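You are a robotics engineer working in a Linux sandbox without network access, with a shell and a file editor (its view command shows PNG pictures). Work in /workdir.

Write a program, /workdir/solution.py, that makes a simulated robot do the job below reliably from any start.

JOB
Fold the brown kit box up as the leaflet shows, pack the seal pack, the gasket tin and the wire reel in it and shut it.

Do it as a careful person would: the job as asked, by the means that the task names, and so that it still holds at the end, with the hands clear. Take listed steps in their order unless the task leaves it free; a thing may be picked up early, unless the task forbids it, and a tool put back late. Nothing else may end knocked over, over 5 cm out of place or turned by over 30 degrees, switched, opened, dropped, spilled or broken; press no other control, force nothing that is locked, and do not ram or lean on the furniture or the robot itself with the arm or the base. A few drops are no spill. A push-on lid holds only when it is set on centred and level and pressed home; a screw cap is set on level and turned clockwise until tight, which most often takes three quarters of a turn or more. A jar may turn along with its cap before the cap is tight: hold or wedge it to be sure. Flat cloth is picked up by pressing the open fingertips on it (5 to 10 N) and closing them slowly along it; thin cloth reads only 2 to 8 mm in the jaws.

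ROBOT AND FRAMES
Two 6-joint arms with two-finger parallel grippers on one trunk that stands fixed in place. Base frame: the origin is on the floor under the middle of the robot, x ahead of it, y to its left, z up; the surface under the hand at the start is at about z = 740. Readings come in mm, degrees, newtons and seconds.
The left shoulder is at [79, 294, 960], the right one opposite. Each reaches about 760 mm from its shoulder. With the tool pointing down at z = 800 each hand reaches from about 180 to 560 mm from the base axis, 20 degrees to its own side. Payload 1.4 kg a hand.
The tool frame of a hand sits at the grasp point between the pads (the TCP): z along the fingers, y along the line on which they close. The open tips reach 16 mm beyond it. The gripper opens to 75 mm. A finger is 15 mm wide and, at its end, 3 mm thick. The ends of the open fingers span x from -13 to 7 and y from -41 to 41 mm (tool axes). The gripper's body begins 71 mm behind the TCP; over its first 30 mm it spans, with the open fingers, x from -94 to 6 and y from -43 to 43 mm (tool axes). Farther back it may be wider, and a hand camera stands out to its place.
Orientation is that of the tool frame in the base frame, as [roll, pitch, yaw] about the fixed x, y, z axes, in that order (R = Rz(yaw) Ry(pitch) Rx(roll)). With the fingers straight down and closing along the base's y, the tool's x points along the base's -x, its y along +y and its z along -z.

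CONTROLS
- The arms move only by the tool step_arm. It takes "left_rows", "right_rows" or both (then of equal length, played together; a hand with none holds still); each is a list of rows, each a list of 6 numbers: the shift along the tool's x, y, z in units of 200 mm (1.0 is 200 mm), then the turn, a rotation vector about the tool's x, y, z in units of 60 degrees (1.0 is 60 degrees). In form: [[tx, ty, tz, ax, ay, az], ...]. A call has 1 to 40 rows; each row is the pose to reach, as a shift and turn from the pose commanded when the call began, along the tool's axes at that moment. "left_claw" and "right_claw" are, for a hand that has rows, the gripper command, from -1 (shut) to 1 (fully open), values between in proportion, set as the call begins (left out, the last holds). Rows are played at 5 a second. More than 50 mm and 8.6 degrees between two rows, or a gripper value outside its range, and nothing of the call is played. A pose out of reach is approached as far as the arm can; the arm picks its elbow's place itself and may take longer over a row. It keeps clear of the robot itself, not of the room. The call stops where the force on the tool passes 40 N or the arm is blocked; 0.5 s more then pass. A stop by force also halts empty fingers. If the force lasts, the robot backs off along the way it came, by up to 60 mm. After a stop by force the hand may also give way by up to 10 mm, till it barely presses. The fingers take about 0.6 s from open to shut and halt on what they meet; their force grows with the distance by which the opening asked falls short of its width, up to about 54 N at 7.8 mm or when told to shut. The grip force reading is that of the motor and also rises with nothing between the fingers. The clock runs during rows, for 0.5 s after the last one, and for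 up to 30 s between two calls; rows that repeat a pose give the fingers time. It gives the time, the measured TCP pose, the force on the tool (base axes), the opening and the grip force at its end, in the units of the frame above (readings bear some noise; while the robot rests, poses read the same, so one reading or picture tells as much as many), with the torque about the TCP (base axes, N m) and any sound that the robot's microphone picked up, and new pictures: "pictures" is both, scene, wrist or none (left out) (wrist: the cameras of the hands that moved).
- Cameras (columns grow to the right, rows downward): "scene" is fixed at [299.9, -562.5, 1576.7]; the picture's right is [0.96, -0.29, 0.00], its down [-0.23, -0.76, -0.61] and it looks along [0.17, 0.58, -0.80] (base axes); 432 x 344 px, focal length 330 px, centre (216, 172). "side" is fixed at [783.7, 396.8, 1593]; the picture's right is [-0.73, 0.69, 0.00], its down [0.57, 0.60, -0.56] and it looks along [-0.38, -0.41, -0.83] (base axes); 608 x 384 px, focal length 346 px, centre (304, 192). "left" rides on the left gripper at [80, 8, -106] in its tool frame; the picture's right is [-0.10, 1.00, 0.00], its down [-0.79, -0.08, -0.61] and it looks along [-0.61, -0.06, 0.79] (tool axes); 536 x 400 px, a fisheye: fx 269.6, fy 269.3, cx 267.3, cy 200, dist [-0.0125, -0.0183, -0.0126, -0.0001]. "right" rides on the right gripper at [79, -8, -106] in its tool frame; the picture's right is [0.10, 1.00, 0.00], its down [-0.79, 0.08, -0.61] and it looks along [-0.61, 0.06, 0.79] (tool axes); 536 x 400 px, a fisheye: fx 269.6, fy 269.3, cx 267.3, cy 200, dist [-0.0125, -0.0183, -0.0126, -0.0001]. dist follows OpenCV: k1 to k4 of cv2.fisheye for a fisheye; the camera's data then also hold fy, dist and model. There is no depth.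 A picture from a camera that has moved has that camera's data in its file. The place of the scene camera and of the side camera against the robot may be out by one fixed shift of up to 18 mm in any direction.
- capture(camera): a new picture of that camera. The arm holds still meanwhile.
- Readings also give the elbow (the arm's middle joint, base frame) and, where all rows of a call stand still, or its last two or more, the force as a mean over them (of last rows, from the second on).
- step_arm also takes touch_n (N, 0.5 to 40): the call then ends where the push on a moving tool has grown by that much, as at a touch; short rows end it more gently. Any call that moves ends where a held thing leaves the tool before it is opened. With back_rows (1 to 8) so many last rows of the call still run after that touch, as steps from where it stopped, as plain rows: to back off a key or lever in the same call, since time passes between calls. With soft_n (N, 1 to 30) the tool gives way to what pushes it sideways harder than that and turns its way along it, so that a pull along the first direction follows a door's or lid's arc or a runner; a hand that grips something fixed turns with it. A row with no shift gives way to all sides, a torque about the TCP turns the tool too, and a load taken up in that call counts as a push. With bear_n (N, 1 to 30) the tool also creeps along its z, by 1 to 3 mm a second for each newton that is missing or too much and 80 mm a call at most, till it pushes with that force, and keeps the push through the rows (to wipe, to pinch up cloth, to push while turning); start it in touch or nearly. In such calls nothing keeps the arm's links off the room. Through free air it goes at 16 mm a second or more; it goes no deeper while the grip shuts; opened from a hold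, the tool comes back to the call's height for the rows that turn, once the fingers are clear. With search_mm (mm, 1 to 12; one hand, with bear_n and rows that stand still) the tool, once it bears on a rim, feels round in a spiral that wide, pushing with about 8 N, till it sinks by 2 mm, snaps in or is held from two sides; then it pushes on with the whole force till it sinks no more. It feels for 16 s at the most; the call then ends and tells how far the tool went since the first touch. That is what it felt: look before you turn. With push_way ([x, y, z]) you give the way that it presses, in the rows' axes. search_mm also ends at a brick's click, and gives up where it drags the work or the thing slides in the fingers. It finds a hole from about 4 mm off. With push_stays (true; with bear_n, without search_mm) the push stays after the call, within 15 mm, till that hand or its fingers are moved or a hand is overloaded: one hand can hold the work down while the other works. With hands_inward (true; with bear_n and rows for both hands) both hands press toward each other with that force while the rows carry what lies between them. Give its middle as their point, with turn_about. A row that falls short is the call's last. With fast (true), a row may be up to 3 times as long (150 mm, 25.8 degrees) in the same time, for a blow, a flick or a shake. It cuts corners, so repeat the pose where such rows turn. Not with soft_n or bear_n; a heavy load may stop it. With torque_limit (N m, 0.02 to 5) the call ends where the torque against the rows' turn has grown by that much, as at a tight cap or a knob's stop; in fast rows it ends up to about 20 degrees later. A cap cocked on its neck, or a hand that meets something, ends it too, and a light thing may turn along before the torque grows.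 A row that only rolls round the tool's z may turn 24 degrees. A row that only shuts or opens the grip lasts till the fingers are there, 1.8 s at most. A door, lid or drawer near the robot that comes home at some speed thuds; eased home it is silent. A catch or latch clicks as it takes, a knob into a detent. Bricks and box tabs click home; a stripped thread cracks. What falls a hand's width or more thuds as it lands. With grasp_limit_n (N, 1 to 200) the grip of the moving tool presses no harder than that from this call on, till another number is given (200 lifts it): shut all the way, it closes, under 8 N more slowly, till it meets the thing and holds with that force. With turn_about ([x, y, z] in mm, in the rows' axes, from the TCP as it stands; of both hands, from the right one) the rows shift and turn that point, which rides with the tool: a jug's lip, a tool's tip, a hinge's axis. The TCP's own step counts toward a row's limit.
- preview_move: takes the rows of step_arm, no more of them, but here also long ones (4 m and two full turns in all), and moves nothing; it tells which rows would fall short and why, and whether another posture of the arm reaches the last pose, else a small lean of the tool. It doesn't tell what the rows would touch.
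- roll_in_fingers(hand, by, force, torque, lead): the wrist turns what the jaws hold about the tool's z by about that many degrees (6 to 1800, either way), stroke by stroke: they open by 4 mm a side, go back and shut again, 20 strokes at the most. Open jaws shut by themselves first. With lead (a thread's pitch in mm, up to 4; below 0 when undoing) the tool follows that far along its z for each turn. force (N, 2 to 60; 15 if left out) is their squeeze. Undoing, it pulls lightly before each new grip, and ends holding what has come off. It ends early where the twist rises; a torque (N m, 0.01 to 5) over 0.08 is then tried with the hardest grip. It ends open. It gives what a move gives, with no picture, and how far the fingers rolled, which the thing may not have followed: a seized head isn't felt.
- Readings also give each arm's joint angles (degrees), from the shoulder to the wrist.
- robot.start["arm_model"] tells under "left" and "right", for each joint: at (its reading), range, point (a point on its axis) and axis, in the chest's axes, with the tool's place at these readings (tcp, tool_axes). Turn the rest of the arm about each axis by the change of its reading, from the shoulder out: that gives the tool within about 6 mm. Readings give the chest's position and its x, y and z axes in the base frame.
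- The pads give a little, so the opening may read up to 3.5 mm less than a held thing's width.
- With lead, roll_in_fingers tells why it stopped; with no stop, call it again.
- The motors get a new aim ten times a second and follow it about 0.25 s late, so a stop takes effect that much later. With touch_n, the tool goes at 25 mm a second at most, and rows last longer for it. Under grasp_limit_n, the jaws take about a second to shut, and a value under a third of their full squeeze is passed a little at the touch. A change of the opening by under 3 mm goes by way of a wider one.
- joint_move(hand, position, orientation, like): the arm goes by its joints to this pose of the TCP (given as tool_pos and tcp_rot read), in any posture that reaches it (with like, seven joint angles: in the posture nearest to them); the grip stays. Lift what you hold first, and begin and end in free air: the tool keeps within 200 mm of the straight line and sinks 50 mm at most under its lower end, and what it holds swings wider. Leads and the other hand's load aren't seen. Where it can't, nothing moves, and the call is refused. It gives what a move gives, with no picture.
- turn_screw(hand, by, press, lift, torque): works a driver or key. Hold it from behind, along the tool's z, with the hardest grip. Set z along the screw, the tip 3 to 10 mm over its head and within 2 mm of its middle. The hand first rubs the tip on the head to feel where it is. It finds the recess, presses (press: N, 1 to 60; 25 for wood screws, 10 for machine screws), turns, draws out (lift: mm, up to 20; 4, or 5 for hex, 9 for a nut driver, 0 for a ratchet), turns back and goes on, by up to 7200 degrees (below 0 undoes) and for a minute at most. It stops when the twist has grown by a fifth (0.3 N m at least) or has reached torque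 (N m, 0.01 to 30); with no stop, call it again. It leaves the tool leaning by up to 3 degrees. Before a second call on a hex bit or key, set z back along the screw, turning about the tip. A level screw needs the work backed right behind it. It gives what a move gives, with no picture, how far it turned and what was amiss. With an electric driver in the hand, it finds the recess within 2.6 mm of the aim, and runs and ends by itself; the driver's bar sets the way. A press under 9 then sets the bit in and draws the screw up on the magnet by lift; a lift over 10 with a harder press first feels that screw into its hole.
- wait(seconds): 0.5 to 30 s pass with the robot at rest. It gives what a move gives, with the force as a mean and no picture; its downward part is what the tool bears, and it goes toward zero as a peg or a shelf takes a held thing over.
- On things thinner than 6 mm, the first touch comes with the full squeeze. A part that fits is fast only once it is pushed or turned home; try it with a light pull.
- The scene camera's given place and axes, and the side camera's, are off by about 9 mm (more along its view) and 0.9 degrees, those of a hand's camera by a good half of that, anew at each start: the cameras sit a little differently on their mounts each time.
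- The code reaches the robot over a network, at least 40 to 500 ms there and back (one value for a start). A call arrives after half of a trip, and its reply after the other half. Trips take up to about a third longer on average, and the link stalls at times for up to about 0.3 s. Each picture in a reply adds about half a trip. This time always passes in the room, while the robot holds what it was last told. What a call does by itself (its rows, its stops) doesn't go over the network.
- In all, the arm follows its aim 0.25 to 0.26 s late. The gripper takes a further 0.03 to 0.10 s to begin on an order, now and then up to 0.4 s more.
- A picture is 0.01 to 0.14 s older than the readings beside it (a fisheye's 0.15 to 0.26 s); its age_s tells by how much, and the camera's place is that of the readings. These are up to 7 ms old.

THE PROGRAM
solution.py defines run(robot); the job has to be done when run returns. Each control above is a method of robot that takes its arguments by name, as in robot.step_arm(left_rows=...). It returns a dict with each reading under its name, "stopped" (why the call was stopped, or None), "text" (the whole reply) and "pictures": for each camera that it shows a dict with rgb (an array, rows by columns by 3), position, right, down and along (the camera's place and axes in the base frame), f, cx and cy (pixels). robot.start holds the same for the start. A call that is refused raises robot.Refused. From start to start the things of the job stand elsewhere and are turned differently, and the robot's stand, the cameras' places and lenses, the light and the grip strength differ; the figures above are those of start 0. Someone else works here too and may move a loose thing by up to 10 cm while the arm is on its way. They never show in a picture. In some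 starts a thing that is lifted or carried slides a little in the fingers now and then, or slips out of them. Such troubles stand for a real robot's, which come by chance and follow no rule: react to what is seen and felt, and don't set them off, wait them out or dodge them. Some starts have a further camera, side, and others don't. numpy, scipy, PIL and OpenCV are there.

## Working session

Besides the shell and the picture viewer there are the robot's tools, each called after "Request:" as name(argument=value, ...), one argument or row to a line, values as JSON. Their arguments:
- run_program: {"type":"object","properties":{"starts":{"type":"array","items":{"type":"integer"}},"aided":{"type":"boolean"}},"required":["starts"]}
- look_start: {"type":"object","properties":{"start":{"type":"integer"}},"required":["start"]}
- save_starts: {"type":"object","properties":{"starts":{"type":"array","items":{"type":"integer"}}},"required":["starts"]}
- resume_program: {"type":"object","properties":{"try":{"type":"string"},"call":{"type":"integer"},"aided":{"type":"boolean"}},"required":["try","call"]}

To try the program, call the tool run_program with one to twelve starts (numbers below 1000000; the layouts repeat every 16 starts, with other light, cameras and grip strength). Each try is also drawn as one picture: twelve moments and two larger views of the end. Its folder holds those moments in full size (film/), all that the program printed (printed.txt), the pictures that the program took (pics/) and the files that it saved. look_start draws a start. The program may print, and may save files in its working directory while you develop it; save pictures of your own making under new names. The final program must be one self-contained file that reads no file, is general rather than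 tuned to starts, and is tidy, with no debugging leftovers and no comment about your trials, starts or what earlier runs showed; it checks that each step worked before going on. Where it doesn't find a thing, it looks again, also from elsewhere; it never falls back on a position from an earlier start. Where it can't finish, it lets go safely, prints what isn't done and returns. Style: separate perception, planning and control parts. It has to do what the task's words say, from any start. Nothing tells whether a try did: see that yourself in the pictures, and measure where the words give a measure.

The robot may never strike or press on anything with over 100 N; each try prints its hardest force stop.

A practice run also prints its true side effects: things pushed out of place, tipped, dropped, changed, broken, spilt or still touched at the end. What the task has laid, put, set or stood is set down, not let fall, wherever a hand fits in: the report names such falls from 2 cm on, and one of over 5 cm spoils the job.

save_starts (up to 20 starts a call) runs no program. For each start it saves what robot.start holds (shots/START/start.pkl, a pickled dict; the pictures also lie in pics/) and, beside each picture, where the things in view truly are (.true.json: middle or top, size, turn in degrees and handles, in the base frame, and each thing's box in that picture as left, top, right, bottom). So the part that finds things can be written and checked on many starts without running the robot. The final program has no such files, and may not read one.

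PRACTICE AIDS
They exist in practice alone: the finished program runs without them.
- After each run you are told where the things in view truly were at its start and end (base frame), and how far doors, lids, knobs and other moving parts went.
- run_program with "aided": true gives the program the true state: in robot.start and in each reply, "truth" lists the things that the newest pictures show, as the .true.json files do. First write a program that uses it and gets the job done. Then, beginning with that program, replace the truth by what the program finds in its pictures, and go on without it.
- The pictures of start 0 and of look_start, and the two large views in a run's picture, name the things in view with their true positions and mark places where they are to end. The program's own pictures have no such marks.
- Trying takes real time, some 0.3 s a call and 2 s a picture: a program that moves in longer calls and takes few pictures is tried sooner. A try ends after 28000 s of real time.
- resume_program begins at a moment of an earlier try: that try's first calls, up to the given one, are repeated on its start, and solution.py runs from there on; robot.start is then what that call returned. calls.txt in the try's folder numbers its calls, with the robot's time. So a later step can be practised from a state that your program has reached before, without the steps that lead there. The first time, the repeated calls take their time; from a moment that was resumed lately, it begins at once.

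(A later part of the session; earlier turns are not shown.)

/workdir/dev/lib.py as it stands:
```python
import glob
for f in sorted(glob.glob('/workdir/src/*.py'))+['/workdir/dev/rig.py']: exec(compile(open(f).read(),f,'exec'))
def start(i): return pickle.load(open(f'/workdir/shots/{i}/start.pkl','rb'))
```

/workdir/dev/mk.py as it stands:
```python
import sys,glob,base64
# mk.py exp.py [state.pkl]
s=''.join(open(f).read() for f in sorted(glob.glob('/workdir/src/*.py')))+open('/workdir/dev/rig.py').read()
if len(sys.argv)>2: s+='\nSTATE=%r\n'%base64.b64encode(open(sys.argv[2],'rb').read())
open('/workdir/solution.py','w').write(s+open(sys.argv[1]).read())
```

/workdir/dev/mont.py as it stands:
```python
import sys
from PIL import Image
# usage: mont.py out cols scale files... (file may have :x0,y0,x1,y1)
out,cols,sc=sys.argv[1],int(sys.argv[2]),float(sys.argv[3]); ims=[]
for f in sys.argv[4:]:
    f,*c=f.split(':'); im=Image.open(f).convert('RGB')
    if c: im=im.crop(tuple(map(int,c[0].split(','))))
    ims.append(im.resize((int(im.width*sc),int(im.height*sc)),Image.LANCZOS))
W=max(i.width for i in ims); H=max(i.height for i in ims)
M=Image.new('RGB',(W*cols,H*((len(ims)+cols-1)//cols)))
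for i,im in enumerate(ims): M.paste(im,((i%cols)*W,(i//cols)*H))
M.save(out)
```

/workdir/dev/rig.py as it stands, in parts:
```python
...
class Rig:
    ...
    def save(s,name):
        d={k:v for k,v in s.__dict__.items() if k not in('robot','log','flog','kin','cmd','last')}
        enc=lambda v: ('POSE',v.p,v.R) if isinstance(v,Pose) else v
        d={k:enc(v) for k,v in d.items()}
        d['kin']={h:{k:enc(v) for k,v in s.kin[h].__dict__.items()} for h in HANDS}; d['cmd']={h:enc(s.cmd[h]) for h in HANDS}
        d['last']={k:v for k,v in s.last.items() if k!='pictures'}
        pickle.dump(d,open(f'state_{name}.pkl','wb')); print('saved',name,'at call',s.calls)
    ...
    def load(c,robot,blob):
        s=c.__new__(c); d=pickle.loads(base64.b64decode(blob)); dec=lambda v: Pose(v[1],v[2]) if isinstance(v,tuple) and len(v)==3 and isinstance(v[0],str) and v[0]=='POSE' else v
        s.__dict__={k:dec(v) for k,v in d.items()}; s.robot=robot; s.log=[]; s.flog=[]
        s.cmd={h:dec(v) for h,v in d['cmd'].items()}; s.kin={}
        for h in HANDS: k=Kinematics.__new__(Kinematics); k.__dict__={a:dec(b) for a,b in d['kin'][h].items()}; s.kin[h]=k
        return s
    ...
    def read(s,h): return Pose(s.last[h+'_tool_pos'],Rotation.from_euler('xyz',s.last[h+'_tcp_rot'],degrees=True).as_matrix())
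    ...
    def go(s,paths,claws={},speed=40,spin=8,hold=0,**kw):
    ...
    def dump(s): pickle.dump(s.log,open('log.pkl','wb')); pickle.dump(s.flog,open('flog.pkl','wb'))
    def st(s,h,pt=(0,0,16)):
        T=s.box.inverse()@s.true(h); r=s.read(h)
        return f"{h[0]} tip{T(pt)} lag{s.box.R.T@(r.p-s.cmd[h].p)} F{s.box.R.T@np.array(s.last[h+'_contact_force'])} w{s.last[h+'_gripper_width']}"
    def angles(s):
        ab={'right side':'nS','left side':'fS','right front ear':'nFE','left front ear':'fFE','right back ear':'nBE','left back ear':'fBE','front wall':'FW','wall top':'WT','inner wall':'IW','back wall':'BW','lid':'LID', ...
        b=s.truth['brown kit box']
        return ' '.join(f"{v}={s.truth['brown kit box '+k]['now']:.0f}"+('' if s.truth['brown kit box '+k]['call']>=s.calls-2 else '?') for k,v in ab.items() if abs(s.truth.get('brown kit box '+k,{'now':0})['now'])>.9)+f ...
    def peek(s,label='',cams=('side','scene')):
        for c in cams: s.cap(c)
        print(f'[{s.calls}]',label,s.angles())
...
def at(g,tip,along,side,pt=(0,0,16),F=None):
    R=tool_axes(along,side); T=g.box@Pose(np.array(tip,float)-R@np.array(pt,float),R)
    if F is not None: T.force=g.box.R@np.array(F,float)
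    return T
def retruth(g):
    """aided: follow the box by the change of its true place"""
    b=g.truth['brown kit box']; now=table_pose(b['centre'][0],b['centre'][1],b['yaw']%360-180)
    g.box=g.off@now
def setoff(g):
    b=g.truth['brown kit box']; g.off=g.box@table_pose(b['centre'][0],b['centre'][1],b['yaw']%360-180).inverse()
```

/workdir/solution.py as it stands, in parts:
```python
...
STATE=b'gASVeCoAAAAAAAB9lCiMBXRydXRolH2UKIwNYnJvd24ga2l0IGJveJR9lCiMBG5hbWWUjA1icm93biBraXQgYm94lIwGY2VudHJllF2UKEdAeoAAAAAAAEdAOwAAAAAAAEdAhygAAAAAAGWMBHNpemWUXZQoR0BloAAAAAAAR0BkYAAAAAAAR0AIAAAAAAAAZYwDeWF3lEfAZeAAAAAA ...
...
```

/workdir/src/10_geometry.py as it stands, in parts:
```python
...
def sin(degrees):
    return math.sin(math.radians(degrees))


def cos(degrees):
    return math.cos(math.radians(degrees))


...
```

```bash
cd /workdir && cat > dev/e.py <<'EOF'
def run(robot):
    g=Rig.load(robot,STATE); C=(5.5,0,16); setoff(g)
    L=lambda p,F=None: at(g,p,(.08,-.33,-1),(0,1,0),C,F)
    H=(0,-30,3)
    pt=(5.5,-38,16); tilt=10; F=7
    R=lambda p,F=None: at(g,p,(0.1,sin(tilt),-cos(tilt)),(-1,0,0),pt,F)
    g.go({'left':L((0,-30,30)),'right':[R((0,-335,60)),R((0,-332,20))]},claws={'right':75})
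    g.go({'left':[L(H),L(H,(0,0,-18))],'right':[R((0,-329,0)),R((0,-328,0),(0,0,-3))]},speed=6,hold=1)
    g.go({'right':R((0,-324,0),(0,F,-3)),'left':L(H,(0,-F*.4,-18))},speed=8,hold=1); print(g.st('right',pt))
    def arc(t,F=F,n=1.):
        r=242-t*t/200
        return R((0,-81.5-r*cos(t),r*sin(t)),(0,F*cos(t)+n*sin(t),n*cos(t)-F*sin(t)))
    for t in (3,8,14,20,28,36,45):
        g.go({'right':[arc(t)]},speed=5); print(g.st('right',pt),end=' '); g.peek('',['side'])
        if t>5 and g.truth['brown kit box back wall']['now']<1.5: break
    g.save('a')
    g.go({'right':[R((0,-345,190))]},speed=10); g.peek('off',['side'])
    g.calls+=1; robot.wait(seconds=10); g.peek('10s',['side'])
    g.save('b')
    g.dump()
EOF
python3 dev/mk.py dev/e.py runs/004_start12/state_cal.pkl
```

```text
(no output)
```

Request:
resume_program(
  try="004_start12",
  call=19,
  aided=true,
)

```text
start 12: the program ran to its end; ended at 67 s after 19 calls; force stops 0; side effects: kit box is still touched; picture: runs/014_start12/film.png
truly, at the start (base frame, mm): brown kit box middle [424.0, 27.0, 741.0], turned -175.0 degrees; seal pack middle [353.0, 302.0, 750.0], turned 137.0 degrees; brown kit box inside top [425.0, 25.0, 743.0], turned -175.0 degrees; gasket tin middle [560.0, 323.0, 749.0], turned 17.0 degrees; wire reel middle [328.0, -395.0, 749.0], turned -145.0 degrees; brown kit box right back ear middle [322.0, -88.0, 741.0], turned to 0.0 degrees (shut 90.0, open 0.0); brown kit box right side middle [314.0, 18.0, 741.0], turned to 0.0 degrees (shut 90.0, open 0.0); diaphragm middle [370.0, 575.0, 751.0], turned -90.0 degrees; brown kit box right lid wing middle [341.0, -191.0, 741.0], turned to 0.0 degrees (shut 90.0, open 0.0); scrap tray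 middle [430.0, 435.0, 752.0], turned -90.0 degrees; brown kit box back wall middle [433.0, -79.0, 741.0], turned to -0.0 degrees (shut 90.0, open 0.0); ring nut middle [325.0, 670.0, 748.0], turned -90.0 degrees; brown kit box right front ear middle [305.0, 125.0, 741.0], turned to -0.0 degrees (shut 90.0, open 0.0); brown kit box lid middle [441.0, -180.0, 741.0], turned to 0.0 degrees (shut 90.0, open 0.0); brown kit box front wall middle [416.0, 133.0, 741.0], turned to -0.0 degrees (shut 90.0, open 0.0); torn diaphragm middle [500.0, 575.0, 751.0], turned -90.0 degrees
truly, at the end (base frame, mm): brown kit box middle [424.0, 27.0, 741.0], turned -175.0 degrees; seal pack middle [353.0, 302.0, 750.0], turned 137.0 degrees; brown kit box inside top [425.0, 26.0, 743.0], turned -175.0 degrees; gasket tin middle [560.0, 323.0, 749.0], turned 17.0 degrees; wire reel middle [328.0, -395.0, 749.0], turned -145.0 degrees; brown kit box back wall middle [433.0, -79.0, 741.0], turned to 0.0 degrees (shut 90.0, open 0.0); brown kit box left side middle [535.0, 36.0, 742.0], turned to 0.1 degrees (shut 90.0, open 0.0); brown kit box right side middle [314.0, 18.0, 742.0], turned to 0.1 degrees (shut 90.0, open 0.0); brown kit box left back ear middle [544.0, -69.0, 742.0], turned to 0.1 degrees (shut 90.0, open 0.0); brown kit box right back ear middle [322.0, -87.0, 742.0], turned to 0.1 degrees (shut 90.0, open 0.0); brown kit box front wall middle [416.0, 133.0, 742.0], turned to 0.0 degrees (shut 90.0, open 0.0); brown kit box wall top middle [413.0, 161.0, 742.0], turned to -0.0 degrees (shut 90.0, open 0.0); brown kit box lid middle [441.0, -178.0, 755.0], turned to 9.9 degrees (shut 90.0, open 0.0); brown kit box left front ear middle [526.0, 143.0, 742.0], turned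 to -0.0 degrees (shut 90.0, open 0.0); brown kit box right front ear middle [305.0, 125.0, 742.0], turned to -0.0 degrees (shut 90.0, open 0.0); brown kit box lid flap middle [449.0, -273.0, 772.0], turned to 1.1 degrees (shut 90.0, open 0.0)
truly, parts that move: brown kit box right back ear turns from 90 (shut) to 0 (open) degrees: 0 at the start, 0 to 0.1 on the way, 0.1 at the end; brown kit box right side turns from 90 (shut) to 0 (open) degrees: 0 at the start, 0 to 0.1 on the way, 0.1 at the end; brown kit box right lid wing turns from 90 (shut) to 0 (open) degrees: 0 at the start, 0 to 0 on the way, -0 at the end; brown kit box back wall turns from 90 (shut) to 0 (open) degrees: -0 at the start, -0 to 7.7 on the way, 0 at the end; brown kit box right front ear turns from 90 (shut) to 0 (open) degrees: -0 at the start, -0 to -0 on the way, -0 at the end; brown kit box lid turns from 90 (shut) to 0 (open) degrees: 0 at the start, 0 to 41.8 on the way, 9.9 at the end; brown kit box front wall turns from 90 (shut) to 0 (open) degrees: -0 at the start, -0 to -0 on the way, 0 at the end; brown kit box wall top turns from 90 (shut) to 0 (open) degrees: -0 at the start, -0 to -0 on the way, -0 at the end
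r tip[  -0.3 -322.9   -0.1] lag[  7.6 -32.8   2.5] F[-0.4 -7.7  3.1] w74.9
r tip[  -0.3 -322.4    9.8] lag[  2.4 -35.1  -9. ] F[ 0.5 -7.5 -1.1] w74.9 [24]  BW=1 LID=1 box[424.0, 27.0, 741.0] -175.0 t0
r tip[  -0.4 -320.2   30.3] lag[  2.7 -35.   -8.2] F[-0.  -6.3  0.2] w74.9 [26]  BW=3 LID=5 box[424.0, 27.0, 741.0] -175.0 t0
r tip[  -0.8 -315.2   56.2] lag[  2.8 -34.9  -5.2] F[-1.1 -6.5  1.4] w74.9 [28]  BW=6 LID=9 FL=1 box[424.0, 27.0, 741.0] -175.0 t0
r tip[  -0.8 -308.    79. ] lag[  3.3 -34.9  -4.6] F[-0.4 -7.3  1.5] w74.9 [30]  BW=8 LID=13 FL=3 box[424.0, 27.0, 741.0] -175.0 t0
r tip[  -1.7 -292.3  108.5] lag[  2.2 -32.4  -2.4] F[-0.9 -5.2  1.5] w74.9 [32]  BW=6 LID=25 FL=4 box[424.0, 27.0, 741.0] -175.0 t0
r tip[  -2.3 -270.   133.9] lag[  1.3 -27.   -1.2] F[-0.3 -4.2  3.1] w74.9 [34]  LID=42 FL=4 box[424.0, 27.0, 741.0] -175.0 t0
saved a at call 34
[36] off LID=10 FL=1 box[424.0, 27.0, 741.0] -175.0 t0
[38] 10s LID=10 FL=1 box[424.0, 27.0, 741.0] -175.0 t0
saved b at call 38
```

```bash
cd /workdir && cat > dev/e.py <<'EOF'
def run(robot):
    g=Rig.load(robot,STATE); C=(5.5,0,16); setoff(g)
    L=lambda p,F=None: at(g,p,(.08,-.33,-1),(0,1,0),C,F)
    H=(0,110,3)
    R=lambda p,t=50,F=None: at(g,p,(0.1,sin(t),-cos(t)),(0,cos(t),sin(t)),C,F)
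    R=lambda p,t=40,F=None: at(g,p,(0.1,sin(t),-cos(t)),(-1,0,0),C,F)
    g.go({'left':[L((0,-30,30)),L((0,110,30))],'right':[R((0,-370,100)),R((0,-345,12))]},claws={'right':0})
    g.go({'left':[L(H),L(H,(0,0,-12))],'right':[R((0,-320,10)),R((0,-305,12))]},speed=10,hold=1)
    def arc(t,r=165): return R((0,-130.5-r*cos(t),r*sin(t)),t=40)
    for top in (60,90,115,140,165):
        ts=list(range(10,top,10))+[top]
        rr=lambda t: 175 if t<30 else max(110,175-(t-30)*1.5)
        g.go({'right':[arc(t,rr(t)) for t in ts]},speed=30,hold=1); print(g.st('right',C),end=' '); g.peek('',['side'])
        g.go({'right':[arc(t,rr(t)) for t in ts[::-1]]},speed=30,hold=1); g.peek('off',['side'])
    g.calls+=1; robot.wait(seconds=20); g.peek('20s',['side'])
    g.save('b')
    g.dump()
EOF
python3 dev/mk.py dev/e.py runs/014_start12/state_b.pkl
```

```text
(no output)
```

Request:
resume_program(
  try="014_start12",
  call=38,
  aided=true,
)

```text
start 12: the program ran to its end; ended at 138 s after 24 calls; force stops 0; side effects: kit box front is still touched; kit box flap is still touched; picture: runs/015_start12/film.png
truly, at the start (base frame, mm): brown kit box middle [424.0, 27.0, 741.0], turned -175.0 degrees; seal pack middle [353.0, 302.0, 750.0], turned 137.0 degrees; brown kit box inside top [425.0, 25.0, 743.0], turned -175.0 degrees; gasket tin middle [560.0, 323.0, 749.0], turned 17.0 degrees; wire reel middle [328.0, -395.0, 749.0], turned -145.0 degrees; brown kit box right back ear middle [322.0, -88.0, 741.0], turned to 0.0 degrees (shut 90.0, open 0.0); brown kit box right side middle [314.0, 18.0, 741.0], turned to 0.0 degrees (shut 90.0, open 0.0); diaphragm middle [370.0, 575.0, 751.0], turned -90.0 degrees; brown kit box right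 lid wing middle [341.0, -191.0, 741.0], turned to 0.0 degrees (shut 90.0, open 0.0); scrap tray middle [430.0, 435.0, 752.0], turned -90.0 degrees; brown kit box back wall middle [433.0, -79.0, 741.0], turned to -0.0 degrees (shut 90.0, open 0.0); ring nut middle [325.0, 670.0, 748.0], turned -90.0 degrees; brown kit box right front ear middle [305.0, 125.0, 741.0], turned to -0.0 degrees (shut 90.0, open 0.0); brown kit box lid middle [441.0, -180.0, 741.0], turned to 0.0 degrees (shut 90.0, open 0.0); brown kit box front wall middle [416.0, 133.0, 741.0], turned to -0.0 degrees (shut 90.0, open 0.0); torn diaphragm middle [500.0, 575.0, 751.0], turned -90.0 degrees
truly, at the end (base frame, mm): brown kit box middle [423.0, 28.0, 741.0], turned -175.0 degrees; seal pack middle [353.0, 302.0, 750.0], turned 137.0 degrees; brown kit box inside top [423.0, 27.0, 743.0], turned -175.0 degrees; gasket tin middle [560.0, 323.0, 749.0], turned 17.0 degrees; wire reel middle [328.0, -395.0, 749.0], turned -145.0 degrees; brown kit box front wall middle [414.0, 134.0, 741.0], turned to -0.0 degrees (shut 90.0, open 0.0); brown kit box wall top middle [412.0, 162.0, 741.0], turned to 0.3 degrees (shut 90.0, open 0.0); brown kit box inner wall middle [410.0, 189.0, 742.0], turned to -0.0 degrees (shut 90.0, open 0.0); brown kit box lid flap middle [421.0, 52.0, 823.0], turned to 1.4 degrees (shut 90.0, open 0.0); brown kit box right front ear middle [303.0, 126.0, 742.0], turned to 1.3 degrees (shut 90.0, open 0.0); brown kit box left front ear middle [525.0, 145.0, 742.0], turned to 1.3 degrees (shut 90.0, open 0.0); brown kit box right side middle [312.0, 19.0, 742.0], turned to 0.1 degrees (shut 90.0, open 0.0); brown kit box left side middle [534.0, 38.0, 742.0], turned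 to 0.1 degrees (shut 90.0, open 0.0); brown kit box lid middle [428.0, -34.0, 780.0], turned to 148.7 degrees (shut 90.0, open 0.0); brown kit box right lid wing middle [327.0, -39.0, 781.0], turned to -0.0 degrees (shut 90.0, open 0.0); brown kit box left lid wing middle [528.0, -22.0, 781.0], turned to -0.0 degrees (shut 90.0, open 0.0)
truly, parts that move: brown kit box right back ear turns from 90 (shut) to 0 (open) degrees: 0 at the start, 0 to 0.1 on the way, 0.1 at the end; brown kit box right side turns from 90 (shut) to 0 (open) degrees: 0 at the start, 0 to 0.1 on the way, 0.1 at the end; brown kit box right lid wing turns from 90 (shut) to 0 (open) degrees: 0 at the start, 0 to 0 on the way, -0 at the end; brown kit box back wall turns from 90 (shut) to 0 (open) degrees: -0 at the start, -0 to 12.3 on the way, 12.3 at the end; brown kit box right front ear turns from 90 (shut) to 0 (open) degrees: -0 at the start, -0 to 2.6 on the way, 1.3 at the end; brown kit box lid turns from 90 (shut) to 0 (open) degrees: 0 at the start, 0 to 156.7 on the way, 148.7 at the end; brown kit box front wall turns from 90 (shut) to 0 (open) degrees: -0 at the start, -0 to 2.7 on the way, -0 at the end; brown kit box wall top turns from 90 (shut) to 0 (open) degrees: -0 at the start, -0 to 0.3 on the way, 0.3 at the end
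r tip[   0.6 -200.5  111.8] lag[ 0.6 -5.  -0.7] F[ 0.1 -2.   0.9] w0.0 [42]  LID=53 FL=3 box[423.0, 28.0, 741.0] -175.0 t0
[44] off nFE=1 fFE=1 LID=21 FL=1 box[423.0, 28.0, 741.0] -175.0 t0
r tip[   1.4 -135.6  108.3] lag[ 1.3 -5.  -1.7] F[-0.3 -1.1  0.3] w0.0 [46]  nFE=2 fFE=2 FW=2 BW=10 LID=74 FL=-1 box[423.0, 28.0, 745.0] -175.0 t2
[48] off nFE=1 fFE=1 BW=10 LID=32 box[423.0, 28.0, 741.0] -175.0 t0
r tip[  1.1 -89.   99. ] lag[ 1.  -4.8 -0.6] F[-1.  -1.6 -0.2] w0.0 [50]  nFE=3 fFE=3 FW=3 BW=11 LID=104 FL=-1 box[423.0, 28.0, 745.0] -175.0 t3
[52] off nFE=1 fFE=1 BW=11 LID=47 box[423.0, 28.0, 741.0] -175.0 t0
r tip[  0.3 -50.   72.8] lag[ 0.3 -3.7  2.1] F[ 0.6 -0.9  1.1] w0.0 [54]  nFE=1 fFE=1 BW=8 LID=134 box[423.0, 28.0, 741.0] -175.0 t0
[56] off nFE=1 fFE=1 BW=8 LID=65 box[423.0, 28.0, 741.0] -175.0 t0
r tip[  1.8 -25.1  35.4] lag[ 1.9 -1.   7. ] F[ 0.3 -1.6  0.9] w0.0 [58]  nFE=1 fFE=1 BW=12 LID=157 FL=1 box[423.0, 28.0, 741.0] -175.0 t0
[60] off nFE=1 fFE=1 BW=12 LID=149 FL=1 box[423.0, 28.0, 741.0] -175.0 t0
[62] 20s nFE=1 fFE=1 BW=12? LID=149 FL=1 box[423.0, 28.0, 741.0] -175.0 t0
saved b at call 62
```

View /workdir/runs/015_start12/film.png

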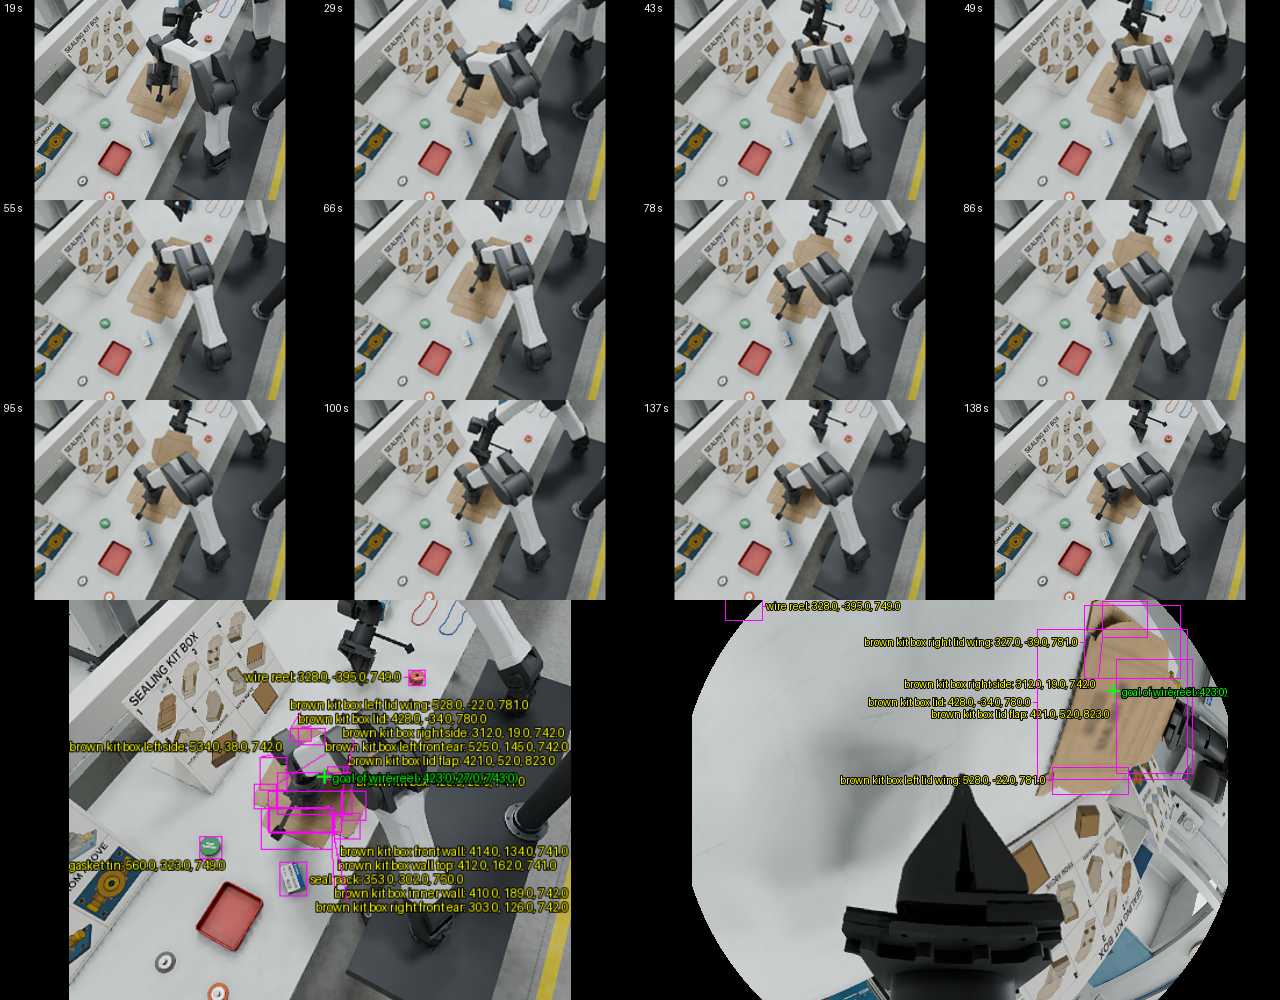

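```bash
cd /workdir && sed -i "s/\['call'\]>=s.calls-2 else/['call']>=s.peeked else/; s/        for c in cams: s.cap(c)/        s.peeked=s.calls+1\n        for c in cams: s.cap(c)/" dev/rig.py
cat > dev/e.py <<'EOF'
def run(robot):
    g=Rig.load(robot,STATE); C=(5.5,0,16); setoff(g)
    L=lambda p,F=None: at(g,p,(.08,-.9,-1),(-1,0,0),C,F)
    H=(0,70,3)
    R=lambda p,t=40,F=None: at(g,p,(0.1,sin(t),-cos(t)),(-1,0,0),C,F)
    g.go({'left':[L((0,-30,40)),L((0,70,30))],'right':[R((0,-370,100)),R((0,-345,12))]},claws={'right':0})
    g.go({'left':[L(H),L(H,(0,0,-12))],'right':[R((0,-320,10)),R((0,-305,12))]},speed=10,hold=1)
    def arc(t,r=165): return R((0,-130.5-r*cos(t),r*sin(t)),t=40)
    def wait(s): g.calls+=1; robot.wait(seconds=s)
    rr=lambda t: 175 if t<30 else max(110,175-(t-30)*1.5)
    for top,w in ((100,0),(100,0),(100,5),(100,25),(140,0),(140,10)):
        ts=list(range(10,top,10))+[top]
        g.go({'right':[arc(t,rr(t)) for t in ts]},speed=40); g.peek('on',['side'])
        if w: wait(w)
        g.go({'right':[arc(t,rr(t)) for t in ts[::-1]]},speed=40); g.peek(f'off {w}',['side'])
    wait(20); g.peek('20s',['side'])
    g.save('b')
    g.dump()
EOF
python3 dev/mk.py dev/e.py runs/014_start12/state_b.pkl
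```

```text
(no output)
```

Request:
resume_program(
  try="014_start12",
  call=38,
  aided=true,
)

```text
start 12: the program ran to its end; ended at 178 s after 31 calls; force stops 0; side effects: kit box is still touched; picture: runs/016_start12/film.png
truly, at the start (base frame, mm): brown kit box middle [424.0, 27.0, 741.0], turned -175.0 degrees; seal pack middle [353.0, 302.0, 750.0], turned 137.0 degrees; brown kit box inside top [425.0, 25.0, 743.0], turned -175.0 degrees; gasket tin middle [560.0, 323.0, 749.0], turned 17.0 degrees; wire reel middle [328.0, -395.0, 749.0], turned -145.0 degrees; brown kit box right back ear middle [322.0, -88.0, 741.0], turned to 0.0 degrees (shut 90.0, open 0.0); brown kit box right side middle [314.0, 18.0, 741.0], turned to 0.0 degrees (shut 90.0, open 0.0); diaphragm middle [370.0, 575.0, 751.0], turned -90.0 degrees; brown kit box right lid wing middle [341.0, -191.0, 741.0], turned to 0.0 degrees (shut 90.0, open 0.0); scrap tray middle [430.0, 435.0, 752.0], turned -90.0 degrees; brown kit box back wall middle [433.0, -79.0, 741.0], turned to -0.0 degrees (shut 90.0, open 0.0); ring nut middle [325.0, 670.0, 748.0], turned -90.0 degrees; brown kit box right front ear middle [305.0, 125.0, 741.0], turned to -0.0 degrees (shut 90.0, open 0.0); brown kit box lid middle [441.0, -180.0, 741.0], turned to 0.0 degrees (shut 90.0, open 0.0); brown kit box front wall middle [416.0, 133.0, 741.0], turned to -0.0 degrees (shut 90.0, open 0.0); torn diaphragm middle [500.0, 575.0, 751.0], turned -90.0 degrees
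truly, at the end (base frame, mm): brown kit box middle [415.0, 30.0, 741.0], turned -175.0 degrees; seal pack middle [353.0, 302.0, 750.0], turned 137.0 degrees; brown kit box inside top [415.0, 28.0, 743.0], turned -175.0 degrees; gasket tin middle [560.0, 323.0, 749.0], turned 17.0 degrees; wire reel middle [328.0, -395.0, 749.0], turned -145.0 degrees; brown kit box front wall middle [405.0, 136.0, 742.0], turned to 0.0 degrees (shut 90.0, open 0.0); brown kit box wall top middle [403.0, 164.0, 742.0], turned to 0.0 degrees (shut 90.0, open 0.0); brown kit box inner wall middle [400.0, 191.0, 742.0], turned to 0.0 degrees (shut 90.0, open 0.0); brown kit box left front ear middle [516.0, 147.0, 742.0], turned to 0.0 degrees (shut 90.0, open 0.0); brown kit box left side middle [525.0, 40.0, 742.0], turned to 0.1 degrees (shut 90.0, open 0.0); brown kit box right front ear middle [295.0, 127.0, 742.0], turned to 0.0 degrees (shut 90.0, open 0.0); brown kit box right side middle [304.0, 20.0, 742.0], turned to 0.1 degrees (shut 90.0, open 0.0); brown kit box lid middle [428.0, -117.0, 816.0], turned to 77.4 degrees (shut 90.0, open 0.0); brown kit box back wall middle [424.0, -76.0, 742.0], turned to 0.1 degrees (shut 90.0, open 0.0); brown kit box left lid wing middle [528.0, -108.0, 820.0], turned to -0.0 degrees (shut 90.0, open 0.0); brown kit box lid flap middle [430.0, -138.0, 911.0], turned to -0.0 degrees (shut 90.0, open 0.0)
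truly, parts that move: brown kit box right back ear turns from 90 (shut) to 0 (open) degrees: 0 at the start, 0 to 0.1 on the way, 0.1 at the end; brown kit box right side turns from 90 (shut) to 0 (open) degrees: 0 at the start, 0 to 0.1 on the way, 0.1 at the end; brown kit box right lid wing turns from 90 (shut) to 0 (open) degrees: 0 at the start, 0 to 0 on the way, -0 at the end; brown kit box back wall turns from 90 (shut) to 0 (open) degrees: -0 at the start, -0 to 10.9 on the way, 0.1 at the end; brown kit box right front ear turns from 90 (shut) to 0 (open) degrees: -0 at the start, -0 to -0 on the way, 0 at the end; brown kit box lid turns from 90 (shut) to 0 (open) degrees: 0 at the start, 0 to 135.5 on the way, 77.4 at the end; brown kit box front wall turns from 90 (shut) to 0 (open) degrees: -0 at the start, -0 to 0.1 on the way, 0 at the end; brown kit box left side turns from 90 (shut) to 0 (open) degrees: 0.1 at the start, 0.1 to 0.1 on the way, 0.1 at the end
[42] on BW=11 LID=86 FL=-1 box[415.0, 30.0, 741.0] -175.0 t0
[44] off 0 BW=11? LID=37 box[415.0, 30.0, 741.0] -175.0 t0
[46] on BW=9 LID=89 FL=-1 box[415.0, 30.0, 741.0] -175.0 t0
[48] off 0 BW=9? LID=40 box[415.0, 30.0, 741.0] -175.0 t0
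[50] on BW=8 LID=90 box[415.0, 30.0, 741.0] -175.0 t0
[53] off 5 BW=8? LID=46 box[415.0, 30.0, 741.0] -175.0 t0
[55] on BW=7 LID=92 box[415.0, 30.0, 741.0] -175.0 t0
[58] off 25 BW=7? LID=47 box[415.0, 30.0, 741.0] -175.0 t0
[60] on BW=9 LID=133 box[415.0, 30.0, 741.0] -175.0 t0
[62] off 0 LID=64 box[415.0, 30.0, 741.0] -175.0 t0
[64] on BW=4 LID=135 box[415.0, 30.0, 741.0] -175.0 t0
[67] off 10 LID=77 box[415.0, 30.0, 741.0] -175.0 t0
[69] 20s LID=77 box[415.0, 30.0, 741.0] -175.0 t0
saved b at call 69
```

```bash
cd /workdir
cat > dev/e.py <<'EOF'
def run(robot):
    g=Rig.load(robot,STATE); C=(5.5,0,16); setoff(g)
    L=lambda p,F=None: at(g,p,(.08,-.4,-1),(0,1,0),C,F)
    pt=(5.5,38,16); H=(20,65,3)
    g.go({'left':L((20,65,30))})
    g.go({'left':[L(H),L(H,(0,0,-20))]},speed=8,hold=2)
    for tilt,F,sp in ((5,7,20),(5,10,20),(20,10,20),(0,5,20)):
        R=lambda p,F=None,t=tilt: at(g,p,(sin(t),0.35,-cos(t)),(0,-1,0),pt,F)
        g.go({'right':[R((-145,-30,60)),R((-143,-30,20))]},claws={'right':75})
        g.go({'right':[R((-140,-30,0)),R((-139,-30,0),(0,0,-3))]},speed=6)
        g.go({'right':R((-136,-30,0),(F,0,-3)),'left':L(H,(-F*.4,0,-20))},speed=8,hold=1); print(tilt,F,g.st('right',pt))
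        arc=lambda t,f,n=2: R((-86.5-49*cos(t),-30,49*sin(t)),(f*cos(t)+n*sin(t),0,n*cos(t)-f*sin(t)))
        g.go({'right':[arc(15,F),arc(35,F*.8),arc(50,F*.5)]},speed=45); print(g.st('right',pt),end=' '); g.peek('',['side'])
        g.go({'right':[R((-165,-30,40))],'left':L(H,(0,0,-20))},speed=20); g.peek('off',['side']); retruth(g)
        if g.truth['brown kit box right side']['now']>8: break
    g.save('s45')
    g.dump()
EOF
python3 dev/mk.py dev/e.py runs/004_start12/state_cal.pkl
```

```text
(no output)
```

Request:
resume_program(
  try="004_start12",
  call=19,
  aided=true,
)

```text
start 12: the program ran to its end; ended at 75 s after 30 calls; force stops 0; side effects: kit box is still touched; picture: runs/017_start12/film.png
truly, at the start (base frame, mm): brown kit box middle [424.0, 27.0, 741.0], turned -175.0 degrees; seal pack middle [353.0, 302.0, 750.0], turned 137.0 degrees; brown kit box inside top [425.0, 25.0, 743.0], turned -175.0 degrees; gasket tin middle [560.0, 323.0, 749.0], turned 17.0 degrees; wire reel middle [328.0, -395.0, 749.0], turned -145.0 degrees; brown kit box right back ear middle [322.0, -88.0, 741.0], turned to 0.0 degrees (shut 90.0, open 0.0); brown kit box right side middle [314.0, 18.0, 741.0], turned to 0.0 degrees (shut 90.0, open 0.0); diaphragm middle [370.0, 575.0, 751.0], turned -90.0 degrees; brown kit box right lid wing middle [341.0, -191.0, 741.0], turned to 0.0 degrees (shut 90.0, open 0.0); scrap tray middle [430.0, 435.0, 752.0], turned -90.0 degrees; brown kit box back wall middle [433.0, -79.0, 741.0], turned to -0.0 degrees (shut 90.0, open 0.0); ring nut middle [325.0, 670.0, 748.0], turned -90.0 degrees; brown kit box right front ear middle [305.0, 125.0, 741.0], turned to -0.0 degrees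 (shut 90.0, open 0.0); brown kit box lid middle [441.0, -180.0, 741.0], turned to 0.0 degrees (shut 90.0, open 0.0); brown kit box front wall middle [416.0, 133.0, 741.0], turned to -0.0 degrees (shut 90.0, open 0.0); torn diaphragm middle [500.0, 575.0, 751.0], turned -90.0 degrees
truly, at the end (base frame, mm): brown kit box middle [437.0, 24.0, 741.0], turned -167.0 degrees; seal pack middle [353.0, 302.0, 750.0], turned 137.0 degrees; brown kit box inside top [437.0, 23.0, 743.0], turned -167.0 degrees; gasket tin middle [560.0, 323.0, 749.0], turned 17.0 degrees; wire reel middle [328.0, -395.0, 749.0], turned -145.0 degrees; brown kit box front wall middle [412.0, 128.0, 742.0], turned to 0.1 degrees (shut 90.0, open 0.0); brown kit box right side middle [328.0, -1.0, 742.0], turned to 0.6 degrees (shut 90.0, open 0.0); brown kit box wall top middle [406.0, 155.0, 742.0], turned to -0.0 degrees (shut 90.0, open 0.0); brown kit box right back ear middle [353.0, -104.0, 742.0], turned to 0.0 degrees (shut 90.0, open 0.0); brown kit box inner wall middle [400.0, 182.0, 742.0], turned to -0.0 degrees (shut 90.0, open 0.0); brown kit box left front ear middle [520.0, 154.0, 742.0], turned to 0.1 degrees (shut 90.0, open 0.0); brown kit box left side middle [545.0, 50.0, 742.0], turned to 0.1 degrees (shut 90.0, open 0.0); brown kit box right front ear middle [304.0, 103.0, 742.0], turned to 0.0 degrees (shut 90.0, open 0.0); brown kit box back wall middle [461.0, -79.0, 741.0], turned to 0.0 degrees (shut 90.0, open 0.0); brown kit box right lid wing middle [387.0, -204.0, 742.0], turned to 0.0 degrees (shut 90.0, open 0.0); brown kit box left back ear middle [569.0, -53.0, 742.0], turned to 0.0 degrees (shut 90.0, open 0.0)
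truly, parts that move: brown kit box right back ear turns from 90 (shut) to 0 (open) degrees: 0 at the start, 0 to 0 on the way, 0 at the end; brown kit box right side turns from 90 (shut) to 0 (open) degrees: 0 at the start, 0 to 1.7 on the way, 0.6 at the end; brown kit box right lid wing turns from 90 (shut) to 0 (open) degrees: 0 at the start, 0 to 0 on the way, 0 at the end; brown kit box back wall turns from 90 (shut) to 0 (open) degrees: -0 at the start, -0 to -0 on the way, 0 at the end; brown kit box right front ear turns from 90 (shut) to 0 (open) degrees: -0 at the start, -0 to -0 on the way, 0 at the end; brown kit box lid turns from 90 (shut) to 0 (open) degrees: 0 at the start, 0 to 0 on the way, 0 at the end; brown kit box front wall turns from 90 (shut) to 0 (open) degrees: -0 at the start, -0 to 0.1 on the way, 0.1 at the end; brown kit box wall top turns from 90 (shut) to 0 (open) degrees: -0 at the start, -0 to -0 on the way, -0 at the end
5 7 r tip[-134.   -32.4    0.7] lag[-42.2  -6.9 -11.2] F[-5.5 -0.1  1.7] w74.9
r tip[-122.6  -37.3   26.7] lag[-28.8  -8.5 -17.5] F[-3.3 -0.5 -1.3] w74.6 [26]   box[427.0, 26.0, 741.0] -174.0 t0
[28] off  box[427.0, 26.0, 741.0] -174.0 t0
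5 10 r tip[-132.9  -34.8    0.8] lag[-63.5 -13.  -23.3] F[-11.2  -1.4   4.7] w74.8
r tip[-120.4  -40.7   22.6] lag[-31.6 -10.2 -20.7] F[-6.1 -0.4 -3.4] w74.2 [33]   box[433.0, 26.0, 741.0] -170.0 t0
[35] off  box[433.0, 26.0, 741.0] -170.0 t0
20 10 r tip[-131.2  -35.6    1.5] lag[-49.5 -10.5 -29.3] F[-8.9 -2.5  3.1] w75.1
r tip[-95.8 -28.   43.7] lag[-1.6  1.5  0. ] F[-1.5 -1.   0.2] w75.1 [40]  nS=1 box[438.0, 27.0, 741.0] -167.0 t0
[42] off nS=1 box[438.0, 27.0, 741.0] -167.0 t0
0 5 r tip[-135.1  -31.3    2.5] lag[-34.3  -3.4  -3.2] F[-5.6 -1.2  4.7] w75.1
r tip[-134.1  -35.9   19.2] lag[-39.9  -7.2 -26.4] F[  2.4   4.6 -10.7] w75.1 [47]   box[437.0, 24.0, 741.0] -167.0 t0
[49] off  box[437.0, 24.0, 741.0] -167.0 t0
saved s45 at call 49
```

```bash
cd /workdir && ls runs/017_start12/film runs/017_start12/pics && python3 dev/mont.py v/a.png 3 2.0 runs/017_start12/pics/026_side.png:180,40,420,260 runs/017_start12/pics/040_side.png:180,40,420,260 runs/017_start12/pics/047_side.png:180,40,420,260
```

```text
runs/017_start12/film:
00_19s.png
01_29s.png
02_34s.png
03_34s.png
04_41s.png
05_48s.png
06_54s.png
07_61s.png
08_67s.png
09_67s.png
10_72s.png
11_75s.png

runs/017_start12/pics:
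034_side.json
034_side.png
036_side.json
036_side.png
042_side.json
042_side.png
045_side.json
045_side.png
051_side.json
051_side.png
053_side.json
053_side.png
060_side.json
060_side.png
062_side.json
062_side.pngTraceback (most recent call last):
  File "/workdir/dev/mont.py", line 6, in <module>
    f,*c=f.split(':'); im=Image.open(f).convert('RGB')
                          ~~~~~~~~~~^^^
    fp = builtins.open(filename, "rb")
FileNotFoundError: [Errno 2] No such file or directory: 'runs/017_start12/pics/026_side.png'
```

```bash
cd /workdir && python3 dev/mont.py v/a.png 3 2.0 runs/017_start12/pics/034_side.png:140,20,380,240 runs/017_start12/pics/051_side.png:140,20,380,240 runs/017_start12/pics/060_side.png:140,20,380,240
```

```text
(no output)
```

View /workdir/v/a.png

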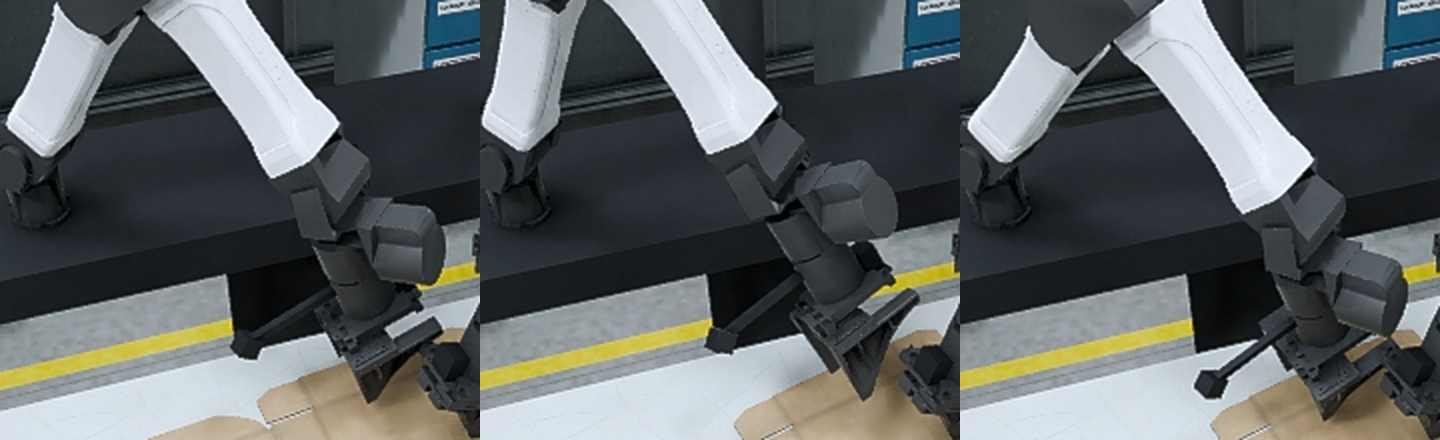

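```bash
cd /workdir
python3 - <<'EOF'
exec(open('dev/lib.py').read())
from PIL import Image
s=start(12); m=s['arm_model']['left']
for k in m: print(k,np.array(m[k]).round(2).tolist())
print(s['chest position'],s['chest axes'])
for i in range(16):
    s=start(i); print(i,s['chest position'],np.round(s['chest axes'][0],3),list(s['pictures']))
EOF
python3 dev/mont.py v/a.png 2 1.6 shots/12/pics/000_side.png shots/0/pics/000_side.png shots/3/pics/000_scene.png shots/12/pics/000_scene.png
```

```text
at [-39.26, 3.81, 0.0, 99.51, 76.06, 90.67, -39.15]
range [[-148.0, 173.0], [-88.0, 118.0], [0.0, 0.0], [2.0, 175.0], [-88.0, 88.0], [2.0, 178.0], [-118.0, 118.0]]
point [[60.0, 300.0, -40.9], [75.5, 312.6, 0.0], [75.5, 312.6, 0.0], [89.1, 323.7, 263.4], [284.4, 483.4, 265.3], [315.6, 508.9, 191.8], [285.0, 484.4, 156.1]]
axis [[0.0, 0.0, -1.0], [-0.63, 0.77, 0.0], [0.0, 0.0, 0.0], [-0.63, 0.77, 0.0], [-0.63, 0.77, 0.0], [0.77, 0.63, 0.01], [-0.0, -0.02, 1.0]]Traceback (most recent call last):
  File "<stdin>", line 4, in <module>
numpy._core._exceptions._UFuncOutputCastingError: Cannot cast ufunc 'multiply' output from dtype('float64') to dtype('bool') with casting rule 'same_kind'
```

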